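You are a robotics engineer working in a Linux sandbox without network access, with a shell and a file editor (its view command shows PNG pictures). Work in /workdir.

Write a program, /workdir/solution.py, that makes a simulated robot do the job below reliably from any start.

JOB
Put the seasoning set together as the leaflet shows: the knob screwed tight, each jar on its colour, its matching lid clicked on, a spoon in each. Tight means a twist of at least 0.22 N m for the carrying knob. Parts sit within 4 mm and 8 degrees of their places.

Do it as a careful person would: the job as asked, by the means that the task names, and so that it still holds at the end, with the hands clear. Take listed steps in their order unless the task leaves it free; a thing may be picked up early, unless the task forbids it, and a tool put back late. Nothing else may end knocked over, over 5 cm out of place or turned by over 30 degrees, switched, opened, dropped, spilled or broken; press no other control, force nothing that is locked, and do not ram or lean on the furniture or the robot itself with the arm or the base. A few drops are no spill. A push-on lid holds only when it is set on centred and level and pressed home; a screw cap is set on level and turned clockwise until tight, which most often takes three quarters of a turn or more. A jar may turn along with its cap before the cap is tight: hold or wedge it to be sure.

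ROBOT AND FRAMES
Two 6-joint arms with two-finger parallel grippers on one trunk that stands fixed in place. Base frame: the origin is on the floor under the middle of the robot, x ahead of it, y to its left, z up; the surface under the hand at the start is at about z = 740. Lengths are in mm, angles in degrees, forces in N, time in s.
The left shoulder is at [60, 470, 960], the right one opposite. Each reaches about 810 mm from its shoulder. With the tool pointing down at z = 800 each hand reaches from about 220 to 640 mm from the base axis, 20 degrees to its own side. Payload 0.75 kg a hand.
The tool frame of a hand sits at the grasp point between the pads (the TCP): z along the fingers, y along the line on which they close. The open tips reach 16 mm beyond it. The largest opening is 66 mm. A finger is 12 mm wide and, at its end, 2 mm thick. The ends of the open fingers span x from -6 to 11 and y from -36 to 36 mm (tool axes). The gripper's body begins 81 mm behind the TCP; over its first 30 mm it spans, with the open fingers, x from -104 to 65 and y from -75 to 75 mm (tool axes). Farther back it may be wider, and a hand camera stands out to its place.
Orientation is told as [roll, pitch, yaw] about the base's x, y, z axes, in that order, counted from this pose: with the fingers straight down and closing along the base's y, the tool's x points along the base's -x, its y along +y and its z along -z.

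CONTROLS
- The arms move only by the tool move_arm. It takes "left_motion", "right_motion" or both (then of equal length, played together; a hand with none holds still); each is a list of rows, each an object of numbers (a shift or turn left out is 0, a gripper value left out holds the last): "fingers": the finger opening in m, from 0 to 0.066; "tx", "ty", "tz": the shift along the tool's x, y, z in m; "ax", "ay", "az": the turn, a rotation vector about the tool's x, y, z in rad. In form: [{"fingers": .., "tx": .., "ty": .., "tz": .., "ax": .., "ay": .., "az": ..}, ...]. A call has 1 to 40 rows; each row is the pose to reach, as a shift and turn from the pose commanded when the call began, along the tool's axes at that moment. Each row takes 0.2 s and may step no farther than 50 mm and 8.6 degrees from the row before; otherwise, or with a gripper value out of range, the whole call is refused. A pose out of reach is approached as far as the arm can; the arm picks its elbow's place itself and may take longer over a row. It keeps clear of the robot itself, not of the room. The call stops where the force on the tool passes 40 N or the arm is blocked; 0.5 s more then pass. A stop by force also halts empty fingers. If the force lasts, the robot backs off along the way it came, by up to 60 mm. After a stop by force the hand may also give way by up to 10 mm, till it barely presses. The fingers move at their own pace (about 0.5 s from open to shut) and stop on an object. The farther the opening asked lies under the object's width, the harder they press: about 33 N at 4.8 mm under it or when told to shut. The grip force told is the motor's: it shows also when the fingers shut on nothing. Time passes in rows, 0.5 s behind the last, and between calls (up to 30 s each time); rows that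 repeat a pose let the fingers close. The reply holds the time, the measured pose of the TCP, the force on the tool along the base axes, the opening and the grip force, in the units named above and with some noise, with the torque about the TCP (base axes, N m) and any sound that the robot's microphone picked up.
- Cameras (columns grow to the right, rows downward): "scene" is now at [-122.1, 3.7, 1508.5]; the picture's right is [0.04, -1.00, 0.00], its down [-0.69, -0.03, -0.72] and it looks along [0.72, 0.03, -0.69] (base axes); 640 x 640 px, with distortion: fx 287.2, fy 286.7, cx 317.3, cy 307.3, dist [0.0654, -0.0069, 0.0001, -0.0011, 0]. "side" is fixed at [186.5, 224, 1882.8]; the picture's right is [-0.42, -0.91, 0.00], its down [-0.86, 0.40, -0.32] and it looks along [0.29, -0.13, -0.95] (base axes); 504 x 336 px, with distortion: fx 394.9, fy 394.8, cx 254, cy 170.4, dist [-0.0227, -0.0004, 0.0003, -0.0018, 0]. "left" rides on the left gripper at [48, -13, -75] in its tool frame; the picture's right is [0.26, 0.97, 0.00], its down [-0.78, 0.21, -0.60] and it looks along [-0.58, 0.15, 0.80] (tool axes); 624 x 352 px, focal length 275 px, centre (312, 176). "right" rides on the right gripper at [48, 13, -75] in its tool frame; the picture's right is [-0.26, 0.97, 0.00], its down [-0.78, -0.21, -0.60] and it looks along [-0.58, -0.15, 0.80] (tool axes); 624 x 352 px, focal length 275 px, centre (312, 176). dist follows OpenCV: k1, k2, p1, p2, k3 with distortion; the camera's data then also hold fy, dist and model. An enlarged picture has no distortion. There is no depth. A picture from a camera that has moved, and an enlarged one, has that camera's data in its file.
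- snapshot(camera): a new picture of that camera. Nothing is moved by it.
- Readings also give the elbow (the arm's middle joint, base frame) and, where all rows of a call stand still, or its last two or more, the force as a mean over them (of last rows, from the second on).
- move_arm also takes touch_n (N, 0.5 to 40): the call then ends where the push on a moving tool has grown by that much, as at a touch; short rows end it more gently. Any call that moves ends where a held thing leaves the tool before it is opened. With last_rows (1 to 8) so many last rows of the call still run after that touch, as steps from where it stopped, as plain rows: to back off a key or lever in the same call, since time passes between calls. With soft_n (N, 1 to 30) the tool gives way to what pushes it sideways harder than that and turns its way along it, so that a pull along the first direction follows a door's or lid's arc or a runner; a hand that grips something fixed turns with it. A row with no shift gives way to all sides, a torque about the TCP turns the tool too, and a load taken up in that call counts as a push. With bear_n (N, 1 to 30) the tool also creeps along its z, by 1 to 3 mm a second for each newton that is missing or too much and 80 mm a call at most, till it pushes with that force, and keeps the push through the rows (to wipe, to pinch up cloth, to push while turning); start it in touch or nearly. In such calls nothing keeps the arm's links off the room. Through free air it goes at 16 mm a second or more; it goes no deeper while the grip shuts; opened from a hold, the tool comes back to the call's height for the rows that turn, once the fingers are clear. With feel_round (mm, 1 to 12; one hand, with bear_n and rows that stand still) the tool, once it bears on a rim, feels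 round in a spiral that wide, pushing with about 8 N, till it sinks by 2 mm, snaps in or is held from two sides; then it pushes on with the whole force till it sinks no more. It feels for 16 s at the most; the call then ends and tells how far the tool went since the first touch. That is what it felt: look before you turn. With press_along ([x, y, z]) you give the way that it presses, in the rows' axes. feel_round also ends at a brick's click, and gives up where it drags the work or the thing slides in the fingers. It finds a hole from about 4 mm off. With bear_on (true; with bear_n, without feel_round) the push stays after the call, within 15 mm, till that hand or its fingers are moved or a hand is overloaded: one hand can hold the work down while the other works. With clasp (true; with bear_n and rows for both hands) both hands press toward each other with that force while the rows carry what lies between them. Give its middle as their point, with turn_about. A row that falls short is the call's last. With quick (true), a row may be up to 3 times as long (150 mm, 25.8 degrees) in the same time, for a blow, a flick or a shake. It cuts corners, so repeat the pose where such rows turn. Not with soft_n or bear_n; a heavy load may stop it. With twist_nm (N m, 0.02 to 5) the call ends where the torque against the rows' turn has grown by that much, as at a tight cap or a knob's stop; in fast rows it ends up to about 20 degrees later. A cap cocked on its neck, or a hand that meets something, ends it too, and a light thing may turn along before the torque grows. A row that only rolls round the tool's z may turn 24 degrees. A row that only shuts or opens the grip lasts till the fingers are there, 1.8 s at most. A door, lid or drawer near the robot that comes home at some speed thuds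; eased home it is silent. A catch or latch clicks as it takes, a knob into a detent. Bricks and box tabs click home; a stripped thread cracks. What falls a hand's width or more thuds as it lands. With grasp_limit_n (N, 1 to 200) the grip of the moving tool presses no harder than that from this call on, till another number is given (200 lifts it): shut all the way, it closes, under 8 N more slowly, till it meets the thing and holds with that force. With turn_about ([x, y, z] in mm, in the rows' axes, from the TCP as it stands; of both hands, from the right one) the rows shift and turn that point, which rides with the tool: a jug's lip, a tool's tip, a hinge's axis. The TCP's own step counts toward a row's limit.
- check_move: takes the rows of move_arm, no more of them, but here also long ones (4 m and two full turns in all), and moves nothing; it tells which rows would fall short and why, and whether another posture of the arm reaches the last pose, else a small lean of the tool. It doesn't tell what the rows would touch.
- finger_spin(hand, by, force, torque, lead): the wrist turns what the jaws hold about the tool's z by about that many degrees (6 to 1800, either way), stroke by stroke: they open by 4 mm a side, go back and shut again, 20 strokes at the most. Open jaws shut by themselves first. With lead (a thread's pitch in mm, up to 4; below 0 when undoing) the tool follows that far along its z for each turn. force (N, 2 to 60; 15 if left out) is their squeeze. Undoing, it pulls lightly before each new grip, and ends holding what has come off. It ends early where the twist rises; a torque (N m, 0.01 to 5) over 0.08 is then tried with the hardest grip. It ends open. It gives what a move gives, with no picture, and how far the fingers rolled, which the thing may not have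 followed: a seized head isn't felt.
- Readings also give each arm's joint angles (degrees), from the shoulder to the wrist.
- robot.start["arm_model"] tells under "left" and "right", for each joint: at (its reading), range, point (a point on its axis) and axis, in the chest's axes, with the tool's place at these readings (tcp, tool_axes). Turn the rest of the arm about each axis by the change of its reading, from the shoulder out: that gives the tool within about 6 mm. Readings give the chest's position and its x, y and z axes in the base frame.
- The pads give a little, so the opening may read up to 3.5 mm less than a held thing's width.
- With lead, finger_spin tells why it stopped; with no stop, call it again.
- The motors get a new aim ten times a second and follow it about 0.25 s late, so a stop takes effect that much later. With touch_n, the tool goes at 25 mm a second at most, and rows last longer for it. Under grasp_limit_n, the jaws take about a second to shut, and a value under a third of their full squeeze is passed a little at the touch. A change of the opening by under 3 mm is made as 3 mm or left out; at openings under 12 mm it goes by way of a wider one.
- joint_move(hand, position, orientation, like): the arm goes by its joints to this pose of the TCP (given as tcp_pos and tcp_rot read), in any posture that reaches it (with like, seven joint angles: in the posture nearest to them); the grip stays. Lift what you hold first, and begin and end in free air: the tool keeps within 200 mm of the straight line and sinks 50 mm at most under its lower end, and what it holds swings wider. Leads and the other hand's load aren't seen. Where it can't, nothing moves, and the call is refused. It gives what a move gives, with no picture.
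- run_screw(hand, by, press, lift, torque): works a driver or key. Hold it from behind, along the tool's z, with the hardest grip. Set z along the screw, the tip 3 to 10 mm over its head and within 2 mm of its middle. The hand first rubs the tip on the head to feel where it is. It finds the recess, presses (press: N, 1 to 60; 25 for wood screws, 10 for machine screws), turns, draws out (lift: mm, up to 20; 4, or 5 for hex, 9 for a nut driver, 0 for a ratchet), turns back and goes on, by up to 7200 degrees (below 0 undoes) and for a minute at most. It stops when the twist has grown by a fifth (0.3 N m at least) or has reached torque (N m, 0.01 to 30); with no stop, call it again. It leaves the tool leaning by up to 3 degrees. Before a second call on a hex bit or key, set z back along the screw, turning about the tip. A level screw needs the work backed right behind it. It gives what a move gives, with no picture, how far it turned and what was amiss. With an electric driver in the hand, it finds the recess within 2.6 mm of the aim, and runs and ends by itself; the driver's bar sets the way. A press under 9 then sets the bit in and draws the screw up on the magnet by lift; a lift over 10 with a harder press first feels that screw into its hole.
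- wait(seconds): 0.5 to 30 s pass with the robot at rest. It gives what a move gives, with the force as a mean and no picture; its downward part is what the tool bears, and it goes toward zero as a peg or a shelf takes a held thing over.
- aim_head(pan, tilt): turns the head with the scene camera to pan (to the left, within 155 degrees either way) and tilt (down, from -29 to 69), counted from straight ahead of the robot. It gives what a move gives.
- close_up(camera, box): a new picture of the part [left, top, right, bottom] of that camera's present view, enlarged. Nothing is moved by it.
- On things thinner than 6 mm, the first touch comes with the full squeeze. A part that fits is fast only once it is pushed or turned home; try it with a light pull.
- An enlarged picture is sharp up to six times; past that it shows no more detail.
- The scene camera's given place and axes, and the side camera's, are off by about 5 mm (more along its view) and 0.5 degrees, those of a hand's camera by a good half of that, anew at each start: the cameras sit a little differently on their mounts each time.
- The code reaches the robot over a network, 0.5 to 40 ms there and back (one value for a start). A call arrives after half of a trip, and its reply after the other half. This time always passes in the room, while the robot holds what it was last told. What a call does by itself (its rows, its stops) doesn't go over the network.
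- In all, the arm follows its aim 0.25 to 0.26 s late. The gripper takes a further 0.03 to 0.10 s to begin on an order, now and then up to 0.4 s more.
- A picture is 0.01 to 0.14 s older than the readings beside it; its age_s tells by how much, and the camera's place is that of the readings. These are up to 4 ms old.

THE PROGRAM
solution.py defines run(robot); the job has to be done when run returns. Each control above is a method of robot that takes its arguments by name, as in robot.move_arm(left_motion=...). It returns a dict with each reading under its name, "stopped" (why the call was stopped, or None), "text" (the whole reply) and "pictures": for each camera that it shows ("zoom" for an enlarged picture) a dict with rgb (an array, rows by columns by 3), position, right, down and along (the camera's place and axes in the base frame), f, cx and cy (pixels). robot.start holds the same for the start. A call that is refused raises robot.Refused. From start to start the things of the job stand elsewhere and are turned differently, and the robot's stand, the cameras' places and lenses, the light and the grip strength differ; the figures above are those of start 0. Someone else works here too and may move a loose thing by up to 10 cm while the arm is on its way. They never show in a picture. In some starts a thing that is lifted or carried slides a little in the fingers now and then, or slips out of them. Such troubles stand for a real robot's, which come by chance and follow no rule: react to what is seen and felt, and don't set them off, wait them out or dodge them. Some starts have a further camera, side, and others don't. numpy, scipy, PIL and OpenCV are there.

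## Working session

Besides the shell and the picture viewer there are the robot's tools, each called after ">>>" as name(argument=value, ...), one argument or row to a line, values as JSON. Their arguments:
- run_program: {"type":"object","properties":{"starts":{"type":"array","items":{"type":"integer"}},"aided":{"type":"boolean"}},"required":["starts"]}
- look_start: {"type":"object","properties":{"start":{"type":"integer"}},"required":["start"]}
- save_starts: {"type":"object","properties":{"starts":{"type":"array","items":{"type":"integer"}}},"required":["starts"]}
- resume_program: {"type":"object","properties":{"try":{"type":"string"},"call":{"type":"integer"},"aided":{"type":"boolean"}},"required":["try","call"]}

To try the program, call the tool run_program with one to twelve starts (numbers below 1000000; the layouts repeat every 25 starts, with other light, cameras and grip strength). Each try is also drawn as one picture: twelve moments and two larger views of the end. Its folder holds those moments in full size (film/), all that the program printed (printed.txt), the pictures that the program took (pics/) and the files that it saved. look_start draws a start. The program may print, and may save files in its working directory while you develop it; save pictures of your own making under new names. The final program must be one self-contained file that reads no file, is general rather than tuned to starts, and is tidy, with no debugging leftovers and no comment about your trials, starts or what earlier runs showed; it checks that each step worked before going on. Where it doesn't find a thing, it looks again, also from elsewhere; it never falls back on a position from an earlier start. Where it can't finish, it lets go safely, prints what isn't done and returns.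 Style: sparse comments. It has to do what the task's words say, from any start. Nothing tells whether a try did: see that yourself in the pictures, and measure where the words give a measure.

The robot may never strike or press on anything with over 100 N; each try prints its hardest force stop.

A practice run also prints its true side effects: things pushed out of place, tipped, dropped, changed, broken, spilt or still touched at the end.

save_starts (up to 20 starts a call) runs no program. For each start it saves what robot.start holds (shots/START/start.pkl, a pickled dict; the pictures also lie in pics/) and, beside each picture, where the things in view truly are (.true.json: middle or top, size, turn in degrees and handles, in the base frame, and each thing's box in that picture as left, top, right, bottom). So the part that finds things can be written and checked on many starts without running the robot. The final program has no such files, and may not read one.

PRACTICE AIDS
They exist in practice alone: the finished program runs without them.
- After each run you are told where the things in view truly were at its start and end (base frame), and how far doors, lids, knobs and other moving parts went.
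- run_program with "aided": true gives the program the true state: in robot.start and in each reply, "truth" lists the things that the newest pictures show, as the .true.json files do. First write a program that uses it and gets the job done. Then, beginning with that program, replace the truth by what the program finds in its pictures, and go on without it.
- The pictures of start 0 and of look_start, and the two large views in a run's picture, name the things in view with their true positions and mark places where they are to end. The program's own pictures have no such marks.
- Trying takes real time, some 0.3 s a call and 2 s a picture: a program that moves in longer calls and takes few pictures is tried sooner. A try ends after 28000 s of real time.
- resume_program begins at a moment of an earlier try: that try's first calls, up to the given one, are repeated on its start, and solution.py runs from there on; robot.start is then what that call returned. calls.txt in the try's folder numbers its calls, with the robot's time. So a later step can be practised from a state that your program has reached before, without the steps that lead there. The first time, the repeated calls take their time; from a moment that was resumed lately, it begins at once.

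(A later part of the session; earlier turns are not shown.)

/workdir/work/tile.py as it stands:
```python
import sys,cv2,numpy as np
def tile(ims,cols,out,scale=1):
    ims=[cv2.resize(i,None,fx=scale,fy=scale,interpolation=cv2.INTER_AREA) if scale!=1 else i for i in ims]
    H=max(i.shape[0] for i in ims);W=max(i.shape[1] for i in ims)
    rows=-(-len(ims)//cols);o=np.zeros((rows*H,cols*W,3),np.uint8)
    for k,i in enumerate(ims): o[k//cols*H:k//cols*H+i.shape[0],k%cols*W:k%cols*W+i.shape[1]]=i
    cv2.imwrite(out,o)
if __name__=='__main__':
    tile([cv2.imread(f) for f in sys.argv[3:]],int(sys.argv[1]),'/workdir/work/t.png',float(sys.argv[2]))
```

>>> run_program(
  starts=[34,28,25,26,29],
  aided=true,
)

```text
start 34: the program ran to its end; ended at 163 s after 66 calls; force stops 0; side effects: cruet base is still touched; picture: runs/032_start34/film.png
truly, at the start (base frame, mm): seasoning stand base middle [629.0, -101.0, 815.0], turned 100.0 degrees; short spacer middle [714.0, 218.0, 751.0], turned 146.0 degrees; jar guard middle [490.0, 129.0, 754.0], turned -179.0 degrees; long spacer middle [492.0, -26.0, 775.0], turned 62.0 degrees; red spoon jar middle [589.0, -426.0, 775.0], turned -19.0 degrees; stopper spoon middle [352.0, 357.0, 755.0], turned -155.0 degrees; yellow spoon jar middle [403.0, -72.0, 775.0], turned 20.0 degrees; green spoon jar middle [568.0, -312.0, 775.0], turned 104.0 degrees; stopper spoon middle [297.0, 151.0, 755.0], turned 21.0 degrees; blue spoon jar middle [418.0, -187.0, 775.0], turned -91.0 degrees; stopper spoon middle [730.0, 367.0, 755.0], turned 141.0 degrees; carrying knob middle [352.0, 269.0, 756.0], turned -29.0 degrees; red jar lid middle [398.0, -455.0, 747.0], turned -102.0 degrees; yellow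 jar lid middle [498.0, -474.0, 747.0], turned 53.0 degrees; green jar lid middle [335.0, -194.0, 747.0], turned -85.0 degrees; blue jar lid middle [432.0, -338.0, 747.0], turned 19.0 degrees
truly, at the end (base frame, mm): seasoning stand base middle [626.0, -104.0, 817.0], turned 99.0 degrees; short spacer middle [714.0, 218.0, 751.0], turned 146.0 degrees; jar guard middle [490.0, 129.0, 754.0], turned -179.0 degrees; long spacer middle [492.0, -26.0, 775.0], turned 62.0 degrees; red spoon jar middle [589.0, -426.0, 775.0], turned -19.0 degrees; stopper spoon middle [352.0, 357.0, 755.0], turned -155.0 degrees; yellow spoon jar middle [403.0, -72.0, 775.0], turned 20.0 degrees; green spoon jar middle [568.0, -312.0, 775.0], turned 104.0 degrees; stopper spoon middle [297.0, 151.0, 755.0], turned 21.0 degrees; blue spoon jar middle [418.0, -187.0, 775.0], turned -91.0 degrees; stopper spoon middle [730.0, 367.0, 755.0], turned 141.0 degrees; carrying knob middle [352.0, 269.0, 756.0], turned -29.0 degrees; red jar lid middle [398.0, -455.0, 747.0], turned -102.0 degrees; yellow jar lid middle [498.0, -474.0, 747.0], turned 53.0 degrees; green jar lid middle [335.0, -194.0, 747.0], turned -85.0 degrees; blue jar lid middle [432.0, -338.0, 747.0], turned 19.0 degrees
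[46.9 64.3 22.9] [-2.2  0.2  0.4] [ -2.  -1. -24.] [14.1, 9.6, -17.7]
FAR 65 right [ -1.  -2. -40.] [33. 49. 64. -4. 24.  5.] 
the right arm did not get through: it fell short
[49.  63.6 24.2] [0.1 0.  0.2] [1. 0. 2.] [2.1, 2.5, -7.7]

start 28: the program ran to its end; ended at 300 s after 169 calls; force stops 0; side effects: cruet guard is still touched; picture: runs/032_start28/film.png
truly, at the start (base frame, mm): seasoning stand base middle [470.0, 38.0, 815.0], turned -84.0 degrees; short spacer middle [347.0, 465.0, 751.0], turned -56.0 degrees; jar guard middle [462.0, 276.0, 754.0], turned -85.0 degrees; long spacer middle [282.0, 193.0, 783.0], turned 16.0 degrees; red spoon jar middle [428.0, -166.0, 775.0], turned -153.0 degrees; stopper spoon middle [341.0, 272.0, 755.0], turned 120.0 degrees; yellow spoon jar middle [665.0, -281.0, 775.0], turned 39.0 degrees; stopper spoon middle [441.0, 496.0, 756.0], turned -122.0 degrees; green spoon jar middle [288.0, -230.0, 775.0], turned 127.0 degrees; stopper spoon middle [293.0, 383.0, 755.0], turned 0.0 degrees; blue spoon jar middle [624.0, -34.0, 775.0], turned 109.0 degrees; stopper spoon middle [616.0, 262.0, 755.0], turned 165.0 degrees; carrying knob middle [626.0, 136.0, 756.0], turned 15.0 degrees; red jar lid middle [602.0, -122.0, 747.0], turned -65.0 degrees; yellow jar lid middle [332.0, -327.0, 747.0], turned -48.0 degrees; green jar lid middle [307.0, 125.0, 747.0], turned -1.0 degrees
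truly, at the end (base frame, mm): seasoning stand base middle [492.0, -55.0, 815.0], turned -84.0 degrees; short spacer middle [347.0, 465.0, 751.0], turned -56.0 degrees; jar guard middle [493.0, -18.0, 934.0], turned 8.0 degrees; long spacer middle [282.0, 193.0, 783.0], turned 16.0 degrees; red spoon jar middle [429.0, -175.0, 775.0], turned -151.0 degrees; stopper spoon middle [341.0, 272.0, 755.0], turned 120.0 degrees; yellow spoon jar middle [665.0, -281.0, 775.0], turned 39.0 degrees; stopper spoon middle [441.0, 496.0, 756.0], turned -122.0 degrees; green spoon jar middle [288.0, -230.0, 775.0], turned 127.0 degrees; stopper spoon middle [293.0, 383.0, 755.0], turned 0.0 degrees; blue spoon jar middle [624.0, -34.0, 775.0], turned 109.0 degrees; stopper spoon middle [616.0, 262.0, 755.0], turned 165.0 degrees; carrying knob middle [626.0, 136.0, 756.0], turned 15.0 degrees; red jar lid middle [609.0, -131.0, 747.0], turned -53.0 degrees; yellow jar lid middle [332.0, -327.0, 747.0], turned -48.0 degrees; green jar lid middle [307.0, 125.0, 747.0], turned -1.0 degrees
Trouble with moving the stand: the blue lid is not where it was.
  [52] Trouble with moving the stand: the red jar is not where it was.
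  [63] Trouble with moving the stand: the fingers missed the blue lid.
  [85] Trouble with moving the stand: the red jar is not where it seemed to be.
  [98] Trouble with moving the stand: the fingers missed the blue lid.
  [121] Trouble with moving the stand: the fingers missed the blue lid.
  [142] Trouble with moving the stand: the stand is not where it was.
left [-48.  39.  62. -13.  39.  20.] 41 662
measure:1758 <enter:2198 <bring:1812 <thread:1849 <guard_trials:2210 <experiment:2226 <run:2149 Mishap('the guard or the stand does not look as it should')

start 25: the program ran to its end; ended at 503 s after 328 calls; force stops 0; side effects: cruet guard is still touched; picture: runs/032_start25/film.png
truly, at the start (base frame, mm): seasoning stand base middle [511.0, -15.0, 815.0], turned -89.0 degrees; short spacer middle [308.0, -146.0, 751.0], turned -127.0 degrees; jar guard middle [517.0, 187.0, 754.0], turned -4.0 degrees; long spacer middle [343.0, -75.0, 775.0], turned 94.0 degrees; red spoon jar middle [432.0, -365.0, 775.0], turned 132.0 degrees; stopper spoon middle [562.0, 540.0, 755.0], turned -12.0 degrees; yellow spoon jar middle [343.0, 2.0, 775.0], turned 177.0 degrees; stopper spoon middle [420.0, 459.0, 756.0], turned 104.0 degrees; green spoon jar middle [684.0, -83.0, 775.0], turned -24.0 degrees; stopper spoon middle [633.0, 348.0, 756.0], turned -24.0 degrees; blue spoon jar middle [622.0, -203.0, 775.0], turned -167.0 degrees; stopper spoon middle [675.0, 295.0, 755.0], turned -111.0 degrees; carrying knob middle [375.0, 78.0, 756.0], turned -19.0 degrees; red jar lid middle [525.0, -177.0, 747.0], turned 104.0 degrees; yellow jar lid middle [331.0, -387.0, 747.0], turned -106.0 degrees; green jar lid middle [637.0, -342.0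, 747.0], turned 119.0 degrees
truly, at the end (base frame, mm): seasoning stand base middle [397.0, -97.0, 815.0], turned -87.0 degrees; short spacer middle [397.0, -97.0, 769.0], turned 71.0 degrees; jar guard middle [396.0, -95.0, 922.0], turned -87.0 degrees; long spacer middle [391.0, -432.0, 775.0], turned 64.0 degrees; red spoon jar middle [432.0, -365.0, 775.0], turned 132.0 degrees; stopper spoon middle [562.0, 540.0, 755.0], turned -12.0 degrees; yellow spoon jar middle [527.0, -374.0, 775.0], turned 132.0 degrees; stopper spoon middle [420.0, 459.0, 756.0], turned 104.0 degrees; green spoon jar middle [684.0, -83.0, 775.0], turned -24.0 degrees; stopper spoon middle [633.0, 348.0, 756.0], turned -24.0 degrees; blue spoon jar middle [622.0, -203.0, 775.0], turned -167.0 degrees; stopper spoon middle [675.0, 295.0, 755.0], turned -111.0 degrees; carrying knob middle [375.0, 78.0, 756.0], turned -19.0 degrees; red jar lid middle [504.0, -280.0, 747.0], turned 120.0 degrees; yellow jar lid middle [331.0, -387.0, 747.0], turned -106.0 degrees; green jar lid middle [637.0, -342.0, 747.0], turned 119.0 degrees
left [-58.  39.  63.  -8.  37.  12.] 42 662
(0, 0) [0.5 0.  3.9] [0.5 0.5 0.2] [-0.3 -0.9  0.9] [2.6 0.5 9.4] [3.1 2.9 9.7] 5 False -0.5 [-0.4 -0. ]
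(0, 0) [-0.5  0.4 -0.5] [0.4 0.  0.9] [-0.2 -0.1 -0.1] [ 3.1 -0.6  9.5] [3.8 3.  9.4] 5 False -0.5 [ 0.1 -0.6]
(0, 0) [-1.9 -0.4 -3. ] [2.5 0.7 2.3] [-0.4  0.5 -0.9] [ 3.2 -0.7  9.7] [3.3 3.5 9.7] 5 False -0.5 [ 0.  -0.4]
(2.5, 0) [-0.1 -1.2  0.7] [1.2 0.4 2.3] [1.1 0.5 1.1] [ 2.5 -0.8  9.7] [3.5 3.  9.7] 5 False -0.5 [-0.4 -0.5]
(-2.5, 0) [-1.6  0.2 -8.4] [ 0.4  0.4 -1.7] [-0.   0.5  0.7] [ 0.1 -1.5  3.2] [ 0.1 -1.5  3.2] 0 True -6.5 [-0.7 -0.4]
(0, 2.5) [ 0.3 -1.3  3.1] [0.5 1.3 0. ] [0.5 1.2 0.9] [ 2.1 -1.   9.5] [3.7 2.3 9.7] 5 False -0.5 [ 0.1 -0.1]
(0, -2.5) [-0.2 -1.4 -0.7] [-0.  -0.2  0.3] [ 0.1 -0.3 -0.5] [2.8 0.3 9.4] [4.  3.  9.3] 5 False -0.5 [-0.3 -0.4]
(0, 0) [-1.   0.2  0.4] [ 1.3  0.2 -0.4] [ 0.3 -0.3  0.5] [ 3.4 -0.5  9.6] [3.7 3.  9.6] 5 False -0.5 [-0.5 -0.2]
(4, 0) [-1.7 -1.2 -3.8] [1.1 1.3 1.4] [-0.1  1.7  1.1] [ 3.2 -0.5  9.6] [4.1 2.4 9.6] 5 False 0.5 [ 0.2 -0.5]
(0, 4) [ 0.6 -0.2  0.8] [ 0.1 -0.2  0.4] [ 0.1 -0.3  0.5] [ 2.9 -0.5  9.7] [3.9 3.  9.8] 5 False -0.5 [-0.2 -0.4]
enter:2208 <bring:1812 <thread:1849 <guard_trials:2210 <experiment:2226 <run:2149 KeyError()

start 26: the program ran to its end; ended at 738 s after 478 calls; force stops 0; side effects: cruet guard is still touched; picture: runs/032_start26/film.png
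truly, at the start (base frame, mm): seasoning stand base middle [535.0, -48.0, 815.0], turned 21.0 degrees; short spacer middle [395.0, 107.0, 751.0], turned 85.0 degrees; jar guard middle [535.0, 181.0, 754.0], turned 86.0 degrees; long spacer middle [652.0, 329.0, 775.0], turned 82.0 degrees; red spoon jar middle [587.0, -206.0, 775.0], turned -98.0 degrees; stopper spoon middle [366.0, 26.0, 755.0], turned -153.0 degrees; yellow spoon jar middle [334.0, -173.0, 775.0], turned -168.0 degrees; stopper spoon middle [368.0, 199.0, 756.0], turned -20.0 degrees; green spoon jar middle [443.0, -207.0, 775.0], turned 65.0 degrees; stopper spoon middle [518.0, 380.0, 756.0], turned 23.0 degrees; blue spoon jar middle [351.0, -62.0, 775.0], turned 97.0 degrees; stopper spoon middle [413.0, 238.0, 755.0], turned -168.0 degrees; carrying knob middle [300.0, 5.0, 756.0], turned 178.0 degrees; red jar lid middle [382.0, -333.0, 747.0], turned 36.0 degrees; yellow jar lid middle [289.0, -450.0, 747.0], turned 9.0 degrees; green jar lid middle [427.0, -417.0, 747.0], turned 97.0 degrees
truly, at the end (base frame, mm): seasoning stand base middle [364.0, -97.0, 815.0], turned 8.0 degrees; short spacer middle [364.0, -96.0, 769.0], turned 70.0 degrees; jar guard middle [365.0, -92.0, 929.0], turned 98.0 degrees; long spacer middle [652.0, 329.0, 775.0], turned 82.0 degrees; red spoon jar middle [587.0, -206.0, 775.0], turned -98.0 degrees; stopper spoon middle [619.0, 390.0, 755.0], turned -88.0 degrees; yellow spoon jar middle [267.0, -188.0, 775.0], turned -162.0 degrees; stopper spoon middle [368.0, 199.0, 756.0], turned -20.0 degrees; green spoon jar middle [443.0, -207.0, 775.0], turned 65.0 degrees; stopper spoon middle [518.0, 380.0, 756.0], turned 23.0 degrees; blue spoon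 jar middle [475.0, -326.0, 775.0], turned 55.0 degrees; stopper spoon middle [413.0, 238.0, 755.0], turned -168.0 degrees; carrying knob middle [345.0, -267.0, 756.0], turned 89.0 degrees; red jar lid middle [382.0, -333.0, 747.0], turned 36.0 degrees; yellow jar lid middle [289.0, -450.0, 747.0], turned 9.0 degrees; green jar lid middle [427.0, -417.0, 747.0], turned 97.0 degrees
Trouble with moving the stand: the fingers missed the blue jar.
  [143] Trouble with moving the stand: the fingers missed the blue jar.
  [165] Trouble with moving the stand: the fingers missed the blue jar.
  [187] Trouble with moving the stand: the fingers missed the blue jar.
  [209] Trouble with moving the stand: the fingers missed the blue jar.
  [231] Trouble with moving the stand: the fingers missed the blue jar.
  [253] left [-61.  41.  54.   0.  57.  -1.] 28 635
(0, 0) [2.  0.4 6.7] [-1.1  0.  -3.2] [-1.9 -0.5 -3.8] [ 0.7 -0.6  3. ] [ 0.7 -0.6  3. ] 0 True -7.5 [-0.2 -0. ]
(0, 0) [ 0.3 -0.9 -2.9] [-1.3 -0.5 -2.4] [ 0.7  0.9 -0.4] [2.5 0.2 9.2] [2.5 4.5 9.3] 5 False -0.5 [-0.5  0.4]
(0, 0) [-0.8  0.7  3.8] [1.2 0.4 2.9] [ 1.3 -0.6 -0.4] [ 0.2 -0.7  1.5] [ 0.2 -0.7  1.5] 0 True -8.5 [-0.4  0.1]
(2.5, 0) [-0.  -0.5 -1.2] [ 0.3 -0.8  0.3] [0.2 0.8 0.9] [ 3.8  0.5 11.2] [ 2.6  3.3 11.2] 5 False -0.5 [-0.  -0.1]
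(-2.5, 0) [-0.6  0.8 -5.7] [-0.2  0.  -1.9] [-0.1 -0.3 -0.1] [ 1.6 -0.3  6.6] [ 1.2 -0.5  3.6] 1 True -6.5 [-0.4  1. ]
(0, 2.5) [-0.2 -0.8  3.7] [ 1.1 -0.7  1.9] [-0.5 -0.4 -2.3] [ 3.5 -0.1  9.7] [3.6 3.6 9.5] 5 False -0.5 [-0.4  0.1]
(0, -2.5) [-0.7  1.7 -1.3] [1.2 0.4 3.7] [-0.6 -0.5  0.1] [0.3 0.4 1.1] [0.3 0.4 1.1] 0 True -8.5 [-0.2 -0.6]
(0, 0) [ 0.5 -1.1 -4. ] [-1.2  1.  -4.5] [-0.3  1.3 -1.6] [2.6 0.  9.5] [2.7 3.8 9.2] 5 False -0.5 [-0.3  0.5]
(4, 0) [ 0.5 -1.   4.8] [ 1.4 -0.1  3.2] [-0.4  0.   0.6] [2.9 0.5 9.5] [4.1 3.7 9.4] 5 False -0.5 [-0.4 -0. ]
(0, 4) [ 0.3  0.2 -5.4] [ 0.3  0.3 -3.5] [-1.4  0.5 -2.6] [ 2.  -1.1  9.6] [2.6 3.1 9.6] 5 False -0.5 [-0.   0.4]
enter:2208 <bring:1812 <thread:1849 <guard_trials:2210 <experiment:2226 <run:2149 KeyError()

start 29: the program ran to its end; ended at 456 s after 299 calls; force stops 0; side effects: cruet guard is still touched; picture: runs/032_start29/film.png
truly, at the start (base frame, mm): seasoning stand base middle [480.0, -90.0, 815.0], turned -90.0 degrees; short spacer middle [460.0, 190.0, 751.0], turned 69.0 degrees; jar guard middle [595.0, 115.0, 754.0], turned 165.0 degrees; long spacer middle [337.0, -138.0, 775.0], turned -130.0 degrees; red spoon jar middle [653.0, -273.0, 775.0], turned -83.0 degrees; stopper spoon middle [372.0, 110.0, 755.0], turned 37.0 degrees; yellow spoon jar middle [607.0, -446.0, 775.0], turned -14.0 degrees; stopper spoon middle [432.0, 37.0, 755.0], turned -151.0 degrees; green spoon jar middle [382.0, -500.0, 775.0], turned 92.0 degrees; stopper spoon middle [421.0, 121.0, 756.0], turned -168.0 degrees; blue spoon jar middle [543.0, -268.0, 775.0], turned -23.0 degrees; stopper spoon middle [395.0, 358.0, 755.0], turned -154.0 degrees; carrying knob middle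 [311.0, 0.0, 756.0], turned -66.0 degrees; red jar lid middle [363.0, -263.0, 747.0], turned 134.0 degrees; yellow jar lid middle [368.0, -375.0, 747.0], turned -135.0 degrees; green jar lid middle [634.0, -145.0, 747.0], turned -116.0 degrees
truly, at the end (base frame, mm): seasoning stand base middle [378.0, -101.0, 815.0], turned -109.0 degrees; short spacer middle [378.0, -100.0, 769.0], turned -3.0 degrees; jar guard middle [377.0, -97.0, 925.0], turned 160.0 degrees; long spacer middle [301.0, -324.0, 775.0], turned -145.0 degrees; red spoon jar middle [653.0, -273.0, 775.0], turned -83.0 degrees; stopper spoon middle [372.0, 110.0, 755.0], turned 37.0 degrees; yellow spoon jar middle [607.0, -446.0, 775.0], turned -14.0 degrees; stopper spoon middle [432.0, 37.0, 755.0], turned -151.0 degrees; green spoon jar middle [382.0, -500.0, 775.0], turned 92.0 degrees; stopper spoon middle [421.0, 121.0, 756.0], turned -168.0 degrees; blue spoon jar middle [543.0, -268.0, 775.0], turned -23.0 degrees; stopper spoon middle [395.0, 358.0, 755.0], turned -154.0 degrees; carrying knob middle [441.0, -307.0, 756.0], turned -126.0 degrees; red jar lid middle [363.0, -263.0, 747.0], turned 134.0 degrees; yellow jar lid middle [368.0, -375.0, 747.0], turned -135.0 degrees; green jar lid middle [634.0, -145.0, 747.0], turned -116.0 degrees
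left [-65.  42.  54.  17.  51. -30.] 36 653
(0, 0) [ 0.7 -0.6  3.3] [-0.1  1.7  0.8] [0.6 0.5 1.7] [-0.4 -0.5 -0.1] [-0.4 -0.5 -0.1] 0 True -9.5 [-0.  -0.4]
(0, 0) [-0.9 -1.2 -4.9] [-0.1  0.6 -1.1] [0.4 0.7 2.9] [ 0.7 -0.3  2.5] [ 0.7 -0.3  2.5] 0 True -6.5 [-0.  -0.5]
(0, 0) [ 0.3 -0.8 -1.3] [0.7 0.9 0.8] [ 0.  -0.4 -0.6] [0.3 0.9 2.7] [0.3 0.9 2.7] 0 True -6.5 [-0.3 -0.5]
(2.5, 0) [-0.1  0.6  2. ] [ 0.7 -1.7  0.1] [ 0.4 -1.   1.1] [0.7 1.6 7.1] [ 0.2  3.4 -1.2] 3 True -9.5 [-0.2 -0.4]
(-2.5, 0) [-0.7  0.2 -7.5] [ 0.   0.5 -3.5] [ 0.1  0.1 -0.9] [0.7 0.8 6.2] [1.3 1.3 3.8] 1 True -5.5 [-1.   0.4]
(0, 2.5) [ 0.7 -0.6  6. ] [-1.3  0.4 -0.2] [-0.5  0.1 -0.5] [ 0.7 -0.2  1.6] [ 0.7 -0.2  1.6] 0 True -7.5 [-0.2 -0.5]
(0, -2.5) [-1.   0.1 -7.7] [ 0.7  0.9 -3. ] [ 0.9 -0.2  0.8] [ 0.8 -0.4  7.6] [2.1 1.6 7.7] 5 False -1.5 [-1.3 -0.2]
(0, 0) [-0.9 -0.6  3.6] [0.3 0.9 1. ] [ 0.7  0.2 -0.2] [ 0.3 -0.1  1.2] [ 0.3 -0.1  1.2] 0 True -8.5 [-0.2 -0.6]
(4, 0) [ 0.6 -2.   1.7] [-0.1  1.7 -0.3] [-0.3  0.9 -1.3] [ 1.8 -1.1  7.9] [2.7 2.7 8.1] 5 False -1.5 [-0.8 -0.4]
(0, 4) [-1.6 -1.  -5.6] [1.2 0.7 0.7] [0.2 0.2 2.4] [3.  1.2 7.8] [2.8 2.9 8. ] 5 False -0.5 [ 0.  -0.7]
enter:2208 <bring:1812 <thread:1849 <guard_trials:2210 <experiment:2226 <run:2149 KeyError()
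```

```bash
cd /workdir && grep -v "found" runs/032_start28/log.txt | cut -c1-150 | head -60; grep -v "found" runs/032_start26/log.txt | cut -c1-150 | grep -A8 "relocate blue jar" | head -30
```

```text
   true stand [470.  38. -84.] est [460.8  35.4]
   true stand [488. -18. -82.] est [460.8  35.4]
[18] calibrate 0.34
[20] calibrate 0.41
[22] calibrate 0.23 0.88 0.68 0.67 0.35 0.58 0.76 0.55 0.54 0.44 0.46 0.62 0.57 0.53 0.69
[24] calibrate 0.09 0.79 0.82 0.76 0.44 0.0 0.73 0.5 0.7 0.45 0.62
[26] calibrate 0.28 0.9 0.36 0.67 0.75 0.8 0.54 0.45 0.59 0.0 0.71 0.0
[29] calibrate 0.09 0.96 0.83 0.37 0.55 0.77 0.57 0.58 0.46 0.43
[32] calibrate 0.21 0.86 0.79 0.85 0.45 0.5 0.67 0.35 0.0 0.33 0.48 0.81 0.91 0.62 0.45 0.0 0.51
[36] calibrate 0.85
[38] calibrate 0.89
[40] calibrate 0.91 0.42 0.28 0.37 0.1 0.17 0.08 0.05 0.21 0.13
[42] calibrate 0.33 0.75 0.29 0.42 0.07 0.08 0.09 0.28 0.3 0.18 0.1 0.22 0.21 0.12 0.0
[44] calibrate 0.23 0.03 0.08 0.47 0.1 0.21
[46] calibrate 0.2 0.0 0.32 0.04 0.0 0.0 0.23 0.12 0.2
[49] calibrate 0.28 0.23 0.41 0.52 0.2 0.24 0.43 0.31 0.2 0.0 0.14 0.14 0.2 0.1 0.36 0.19 0.34 0.08
== finding_the_stand call 49 t=115.4 real=141 incalls=63
== finding_the_parts call 49 t=115.4 real=141 incalls=63
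[49] station [ 370. -110.] ['blue lid', 'red jar']
[49] relocate blue lid right lid 0.6
[52] sight blue lid 0.05 [ 5.6 -2.3  0. ]
** FAILED Mishap('the blue lid is not where it was')
** recover
== rec1 call 52 t=139.7 real=153 incalls=72
[61] station [ 370. -110.] ['red jar', 'blue lid']
[61] relocate red jar right jar 0.3
[63] sight red jar 0.11 [18.6 -6.8 -0. ]
** FAILED Mishap('the red jar is not where it was')
** recover
== rec2 call 63 t=151.4 real=167 incalls=82
[72] station [ 370. -110.] ['blue lid', 'red jar']
[76] examine blue lid 0.4 0.67 [310.  28. 747.] [0. 0. 1.]
[76] examine blue lid 0.19 0.67 [310.  28. 747.] [0. 0. 1.]
[76] relocate blue lid right lid 1.2
[79] sight blue lid 0.46 [-8.6 -1.8 -1.1]
[81] sight blue lid 0.6 [-8.6 -4.1 -0.9]
[83] gripped blue lid 0.0 [ 0.2 -0.4  0.8]
** FAILED Mishap('the fingers missed the blue lid')
** recover
== rec3 call 85 t=182.7 real=193 incalls=101
[94] station [ 370. -110.] ['red jar', 'blue lid']
[98] examine red jar 0.18 0.25 [ 438. -130.  777.] [-0.38  0.92  0.13]
[98] examine red jar 0.05 0.25 [ 438. -130.  777.] [-0.38  0.92  0.13]
** FAILED Mishap('the red jar is not where it seemed to be')
** recover
== rec4 call 98 t=196.8 real=208 incalls=111
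[107] station [ 370. -110.] ['blue lid']
[112] examine blue lid 0.88 0.79 [278.  21. 756.] [-0.07 -0.07  0.99]
[112] examine blue lid 0.14 0.79 [278.  21. 756.] [-0.07 -0.07  0.99]
[112] relocate blue lid right lid 0.9
[115] sight blue lid 0.64 [-3.1 -9.9 -0.4]
[117] sight blue lid 0.58 [-8.3 -2.7 -1. ]
[119] gripped blue lid 0.0 [-0.7  0.9  1.8]
** FAILED Mishap('the fingers missed the blue lid')
** recover
== rec5 call 121 t=232.5 real=236 incalls=132
[130] station [ 370. -110.] ['blue lid']
[134] examine blue lid 0.37 0.76 [288.  11. 747.] [0. 0. 1.]
[134] examine blue lid 0.39 0.76 [288.  11. 747.] [0. 0. 1.]
[134] relocate blue lid right lid 1.0
[132] relocate blue jar right jar foot 20.0
[136] sight blue jar 0.63 [-1.3 -1.6  1.7]
[138] sight blue jar 0.59 [ 0.  -0.9 -1. ]
[141] gripped blue jar 42.8 [ 0.8 -0.9  2. ]
** FAILED Mishap('the fingers missed the blue jar')
** recover
== rec1 call 143 t=313.6 real=281 incalls=168
[152] station [370. -80.] ['blue jar']
[156] examine blue jar 0.56 0.5 [356. -47. 781.] [-0.01  0.01 -1.  ]
--
[156] relocate blue jar right jar foot 20.1
[158] sight blue jar 0.62 [-1.8 -1.7  1.7]
[160] sight blue jar 0.61 [-0.1 -0.9 -0.9]
[163] gripped blue jar 43.6 [-0.1 -0.7  0.9]
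** FAILED Mishap('the fingers missed the blue jar')
** recover
== rec2 call 165 t=349.3 real=314 incalls=188
[174] station [370. -80.] ['blue jar']
[178] examine blue jar 0.59 0.49 [356. -46. 782.] [-0.02  0.02 -1.  ]
--
[178] relocate blue jar right jar foot 20.3
[180] sight blue jar 0.71 [-2.4 -2.8 -2. ]
[182] sight blue jar 0.68 [0.1 0.1 0. ]
[185] gripped blue jar 44.3 [ 0.5 -0.6  1.6]
** FAILED Mishap('the fingers missed the blue jar')
** recover
== rec3 call 187 t=377.9 real=339 incalls=208
[196] station [370. -80.] ['blue jar']
[200] examine blue jar 0.58 0.55 [355. -46. 782.] [-0.  0. -1.]
--
```

```bash
cd /workdir && grep -n "blue jar\|calibrate\|true stand" runs/032_start26/log.txt | cut -c1-130 | head -24; python3 work/tile.py 2 1 $(ls runs/032_start26/n013[0-8]*.jpg | head -4)
```

```text
1:   true stand [535. -48.  21.] est [523.  -43.8]
13:[14] found blue jar 0.53 [342. -59. 775.]
21:   true stand [534. -77.  21.] est [523.  -43.8]
22:[18] calibrate 0.91
23:[20] calibrate 0.9
24:[22] calibrate 0.37 0.16 0.49 0.35 0.57 0.3 0.13
25:[24] calibrate 0.89 0.09 0.25 0.05 0.07
26:[26] calibrate 0.57 0.39 0.0 0.0
27:[28] calibrate 0.93 0.67
28:[30] calibrate 0.48 0.0 0.41 0.0 0.28 0.08 0.12
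29:[33] calibrate 0.86
30:[35] calibrate 0.89
31:[38] calibrate 0.32 0.56 1.0 0.74 0.91 0.84 0.0 0.47 0.47 0.49 0.43
32:[40] calibrate 0.89 0.26 0.0 0.19 0.15 0.07 0.24 0.05 0.02 0.1
33:[42] calibrate 0.36 0.34 0.33 0.14 0.17 0.38 0.0 0.42 0.13 0.55 0.43
34:[44] calibrate 0.33 0.64 0.56 0.73 0.72 0.82 0.68 0.52 0.47 0.39 0.23 0.4 0.71 0.42 0.28 0.69 0.71 0.38
35:[47] calibrate 0.0 0.88 0.88 0.0
39:[56] examine blue jar 0.57 0.52 [356. -47. 782.] [-0.01  0.01 -1.  ]
40:[56] examine blue jar 0.23 0.52 [356. -47. 782.] [-0.01  0.01 -1.  ]
41:[65] found blue jar 0.65 [359. -73. 775.]
43:[97] examine blue jar 0.57 0.53 [356. -47. 782.] [-0.01  0.01 -1.  ]
44:[97] examine blue jar 0.15 0.53 [356. -47. 782.] [-0.01  0.01 -1.  ]
48:[101] station [370. -80.] ['knob', 'spoon', 'blue jar']
60:[132] relocate blue jar right jar foot 20.0
```

View /workdir/work/t.png

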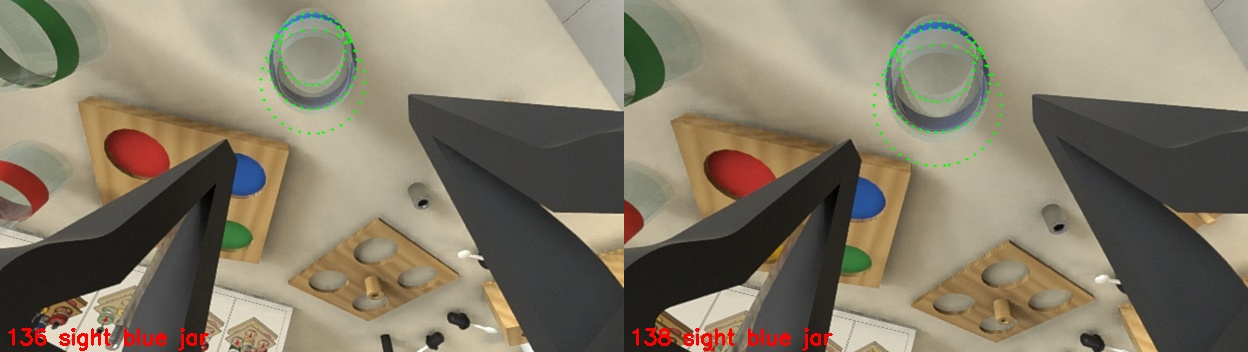

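```bash
cd /workdir && grep -n "calibrate\|true stand" runs/032_start25/log.txt | cut -c1-110 | head -18; grep "guard" runs/032_start25/log.txt | cut -c1-120| head -14; ls runs/032_start25/n01[89]* runs/032_start25/n020*
```

```text
1:   true stand [511. -15. -89.] est [508.1 -21.4]
20:[18] calibrate 0.88
21:[20] calibrate 0.92
22:[23] calibrate 0.92 0.84 0.62 0.51
23:[25] calibrate 0.89 0.84 0.68 0.86 0.7 0.61 0.37 0.41 1.0
24:[27] calibrate 0.88 0.92 0.85 0.06 0.67 0.66 0.64
25:[29] calibrate 0.93 0.85 0.82 0.78 0.59 0.87 0.5 0.0 0.18
26:[31] calibrate 0.87 0.84 0.87 0.86 0.33 0.58 0.75 0.41 0.53 0.66 0.62 0.68 0.38
27:[35] calibrate 0.86
28:[37] calibrate 0.89
29:[39] calibrate 0.49 0.82 0.48 0.0 0.44 0.92 0.78 0.76 0.5 0.31 0.36 0.43 0.35 0.83 0.18 0.56
30:[41] calibrate 0.9 0.84 0.8 0.83 0.0 0.69 0.68 0.48 0.44
31:[43] calibrate 0.33 0.0 0.91 0.64 0.8 0.73 0.0 0.6 1.0 0.61
32:[45] calibrate 0.95 0.0 0.89 0.82 0.0 0.67 0.7 0.89
33:[48] calibrate 0.56 0.46 0.55 0.17 0.67 0.85 0.86 0.64 0.33 0.48 0.57 0.39 0.64 0.28 0.52
69:   true stand [398. -99. -88.] est [400.7 -97.7]
178:   true stand [397. -97. -87.] est [399.3 -95.9]
[14] found guard 0.94 [514. 182. 755.]
[159] fetch guard ('left', 4.8, array([ 0.62,  0.26, -0.74]))
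[163] sight guard 0.91 [-1.   0.3 -0.3]
[165] sight guard 0.92 [-0.1 -0.7 -0.1]
[168] gripped guard 19.8 [-0.  -1.2  0.9]
[170] hold guard 0.86 [-0.6 -0.1  1.1 -0.1 -0.2  0. ]
[172] hold guard 0.8 [ 0.2 -0.1 -0.1 -0.1 -0.  -0. ]
[175] measure guard 0.58 0.8 [ 1.1 -1.4 -2.1 -0.1  0.3  0.2]
[175] measure guard 0.91 0.77 0.8 [ 1.1 -1.4 -2.1 -0.1  0.3  0.2]
[179] measure guard 0.3 0.79 [ 0.7  0.3 -2.4 -0.   0.2 -0. ]
[179] measure guard 0.9 0.67 0.82 [ 0.7  0.3 -2.4 -0.   0.2 -0. ]
[188] measure guard 0.5 0.82 [ 0.8  0.1 -2.2 -0.1  0.4  0.1]
[188] measure guard 0.89 0.71 0.83 [ 0.8  0.1 -2.2 -0.1  0.4  0.1]
[191] measure guard 0.4 0.82 [ 1.1  0.2 -2.4 -0.1  0.2 -0. ]
runs/032_start25/n0188_3.jpg
runs/032_start25/n0188_4.jpg
runs/032_start25/n0191_5.jpg
runs/032_start25/n0191_6.jpg
runs/032_start25/n0195_7.jpg
runs/032_start25/n0195_8.jpg
runs/032_start25/n0204_0.jpg
runs/032_start25/n0204_9.jpg
runs/032_start25/n0207_1.jpg
runs/032_start25/n0207_2.jpg
```

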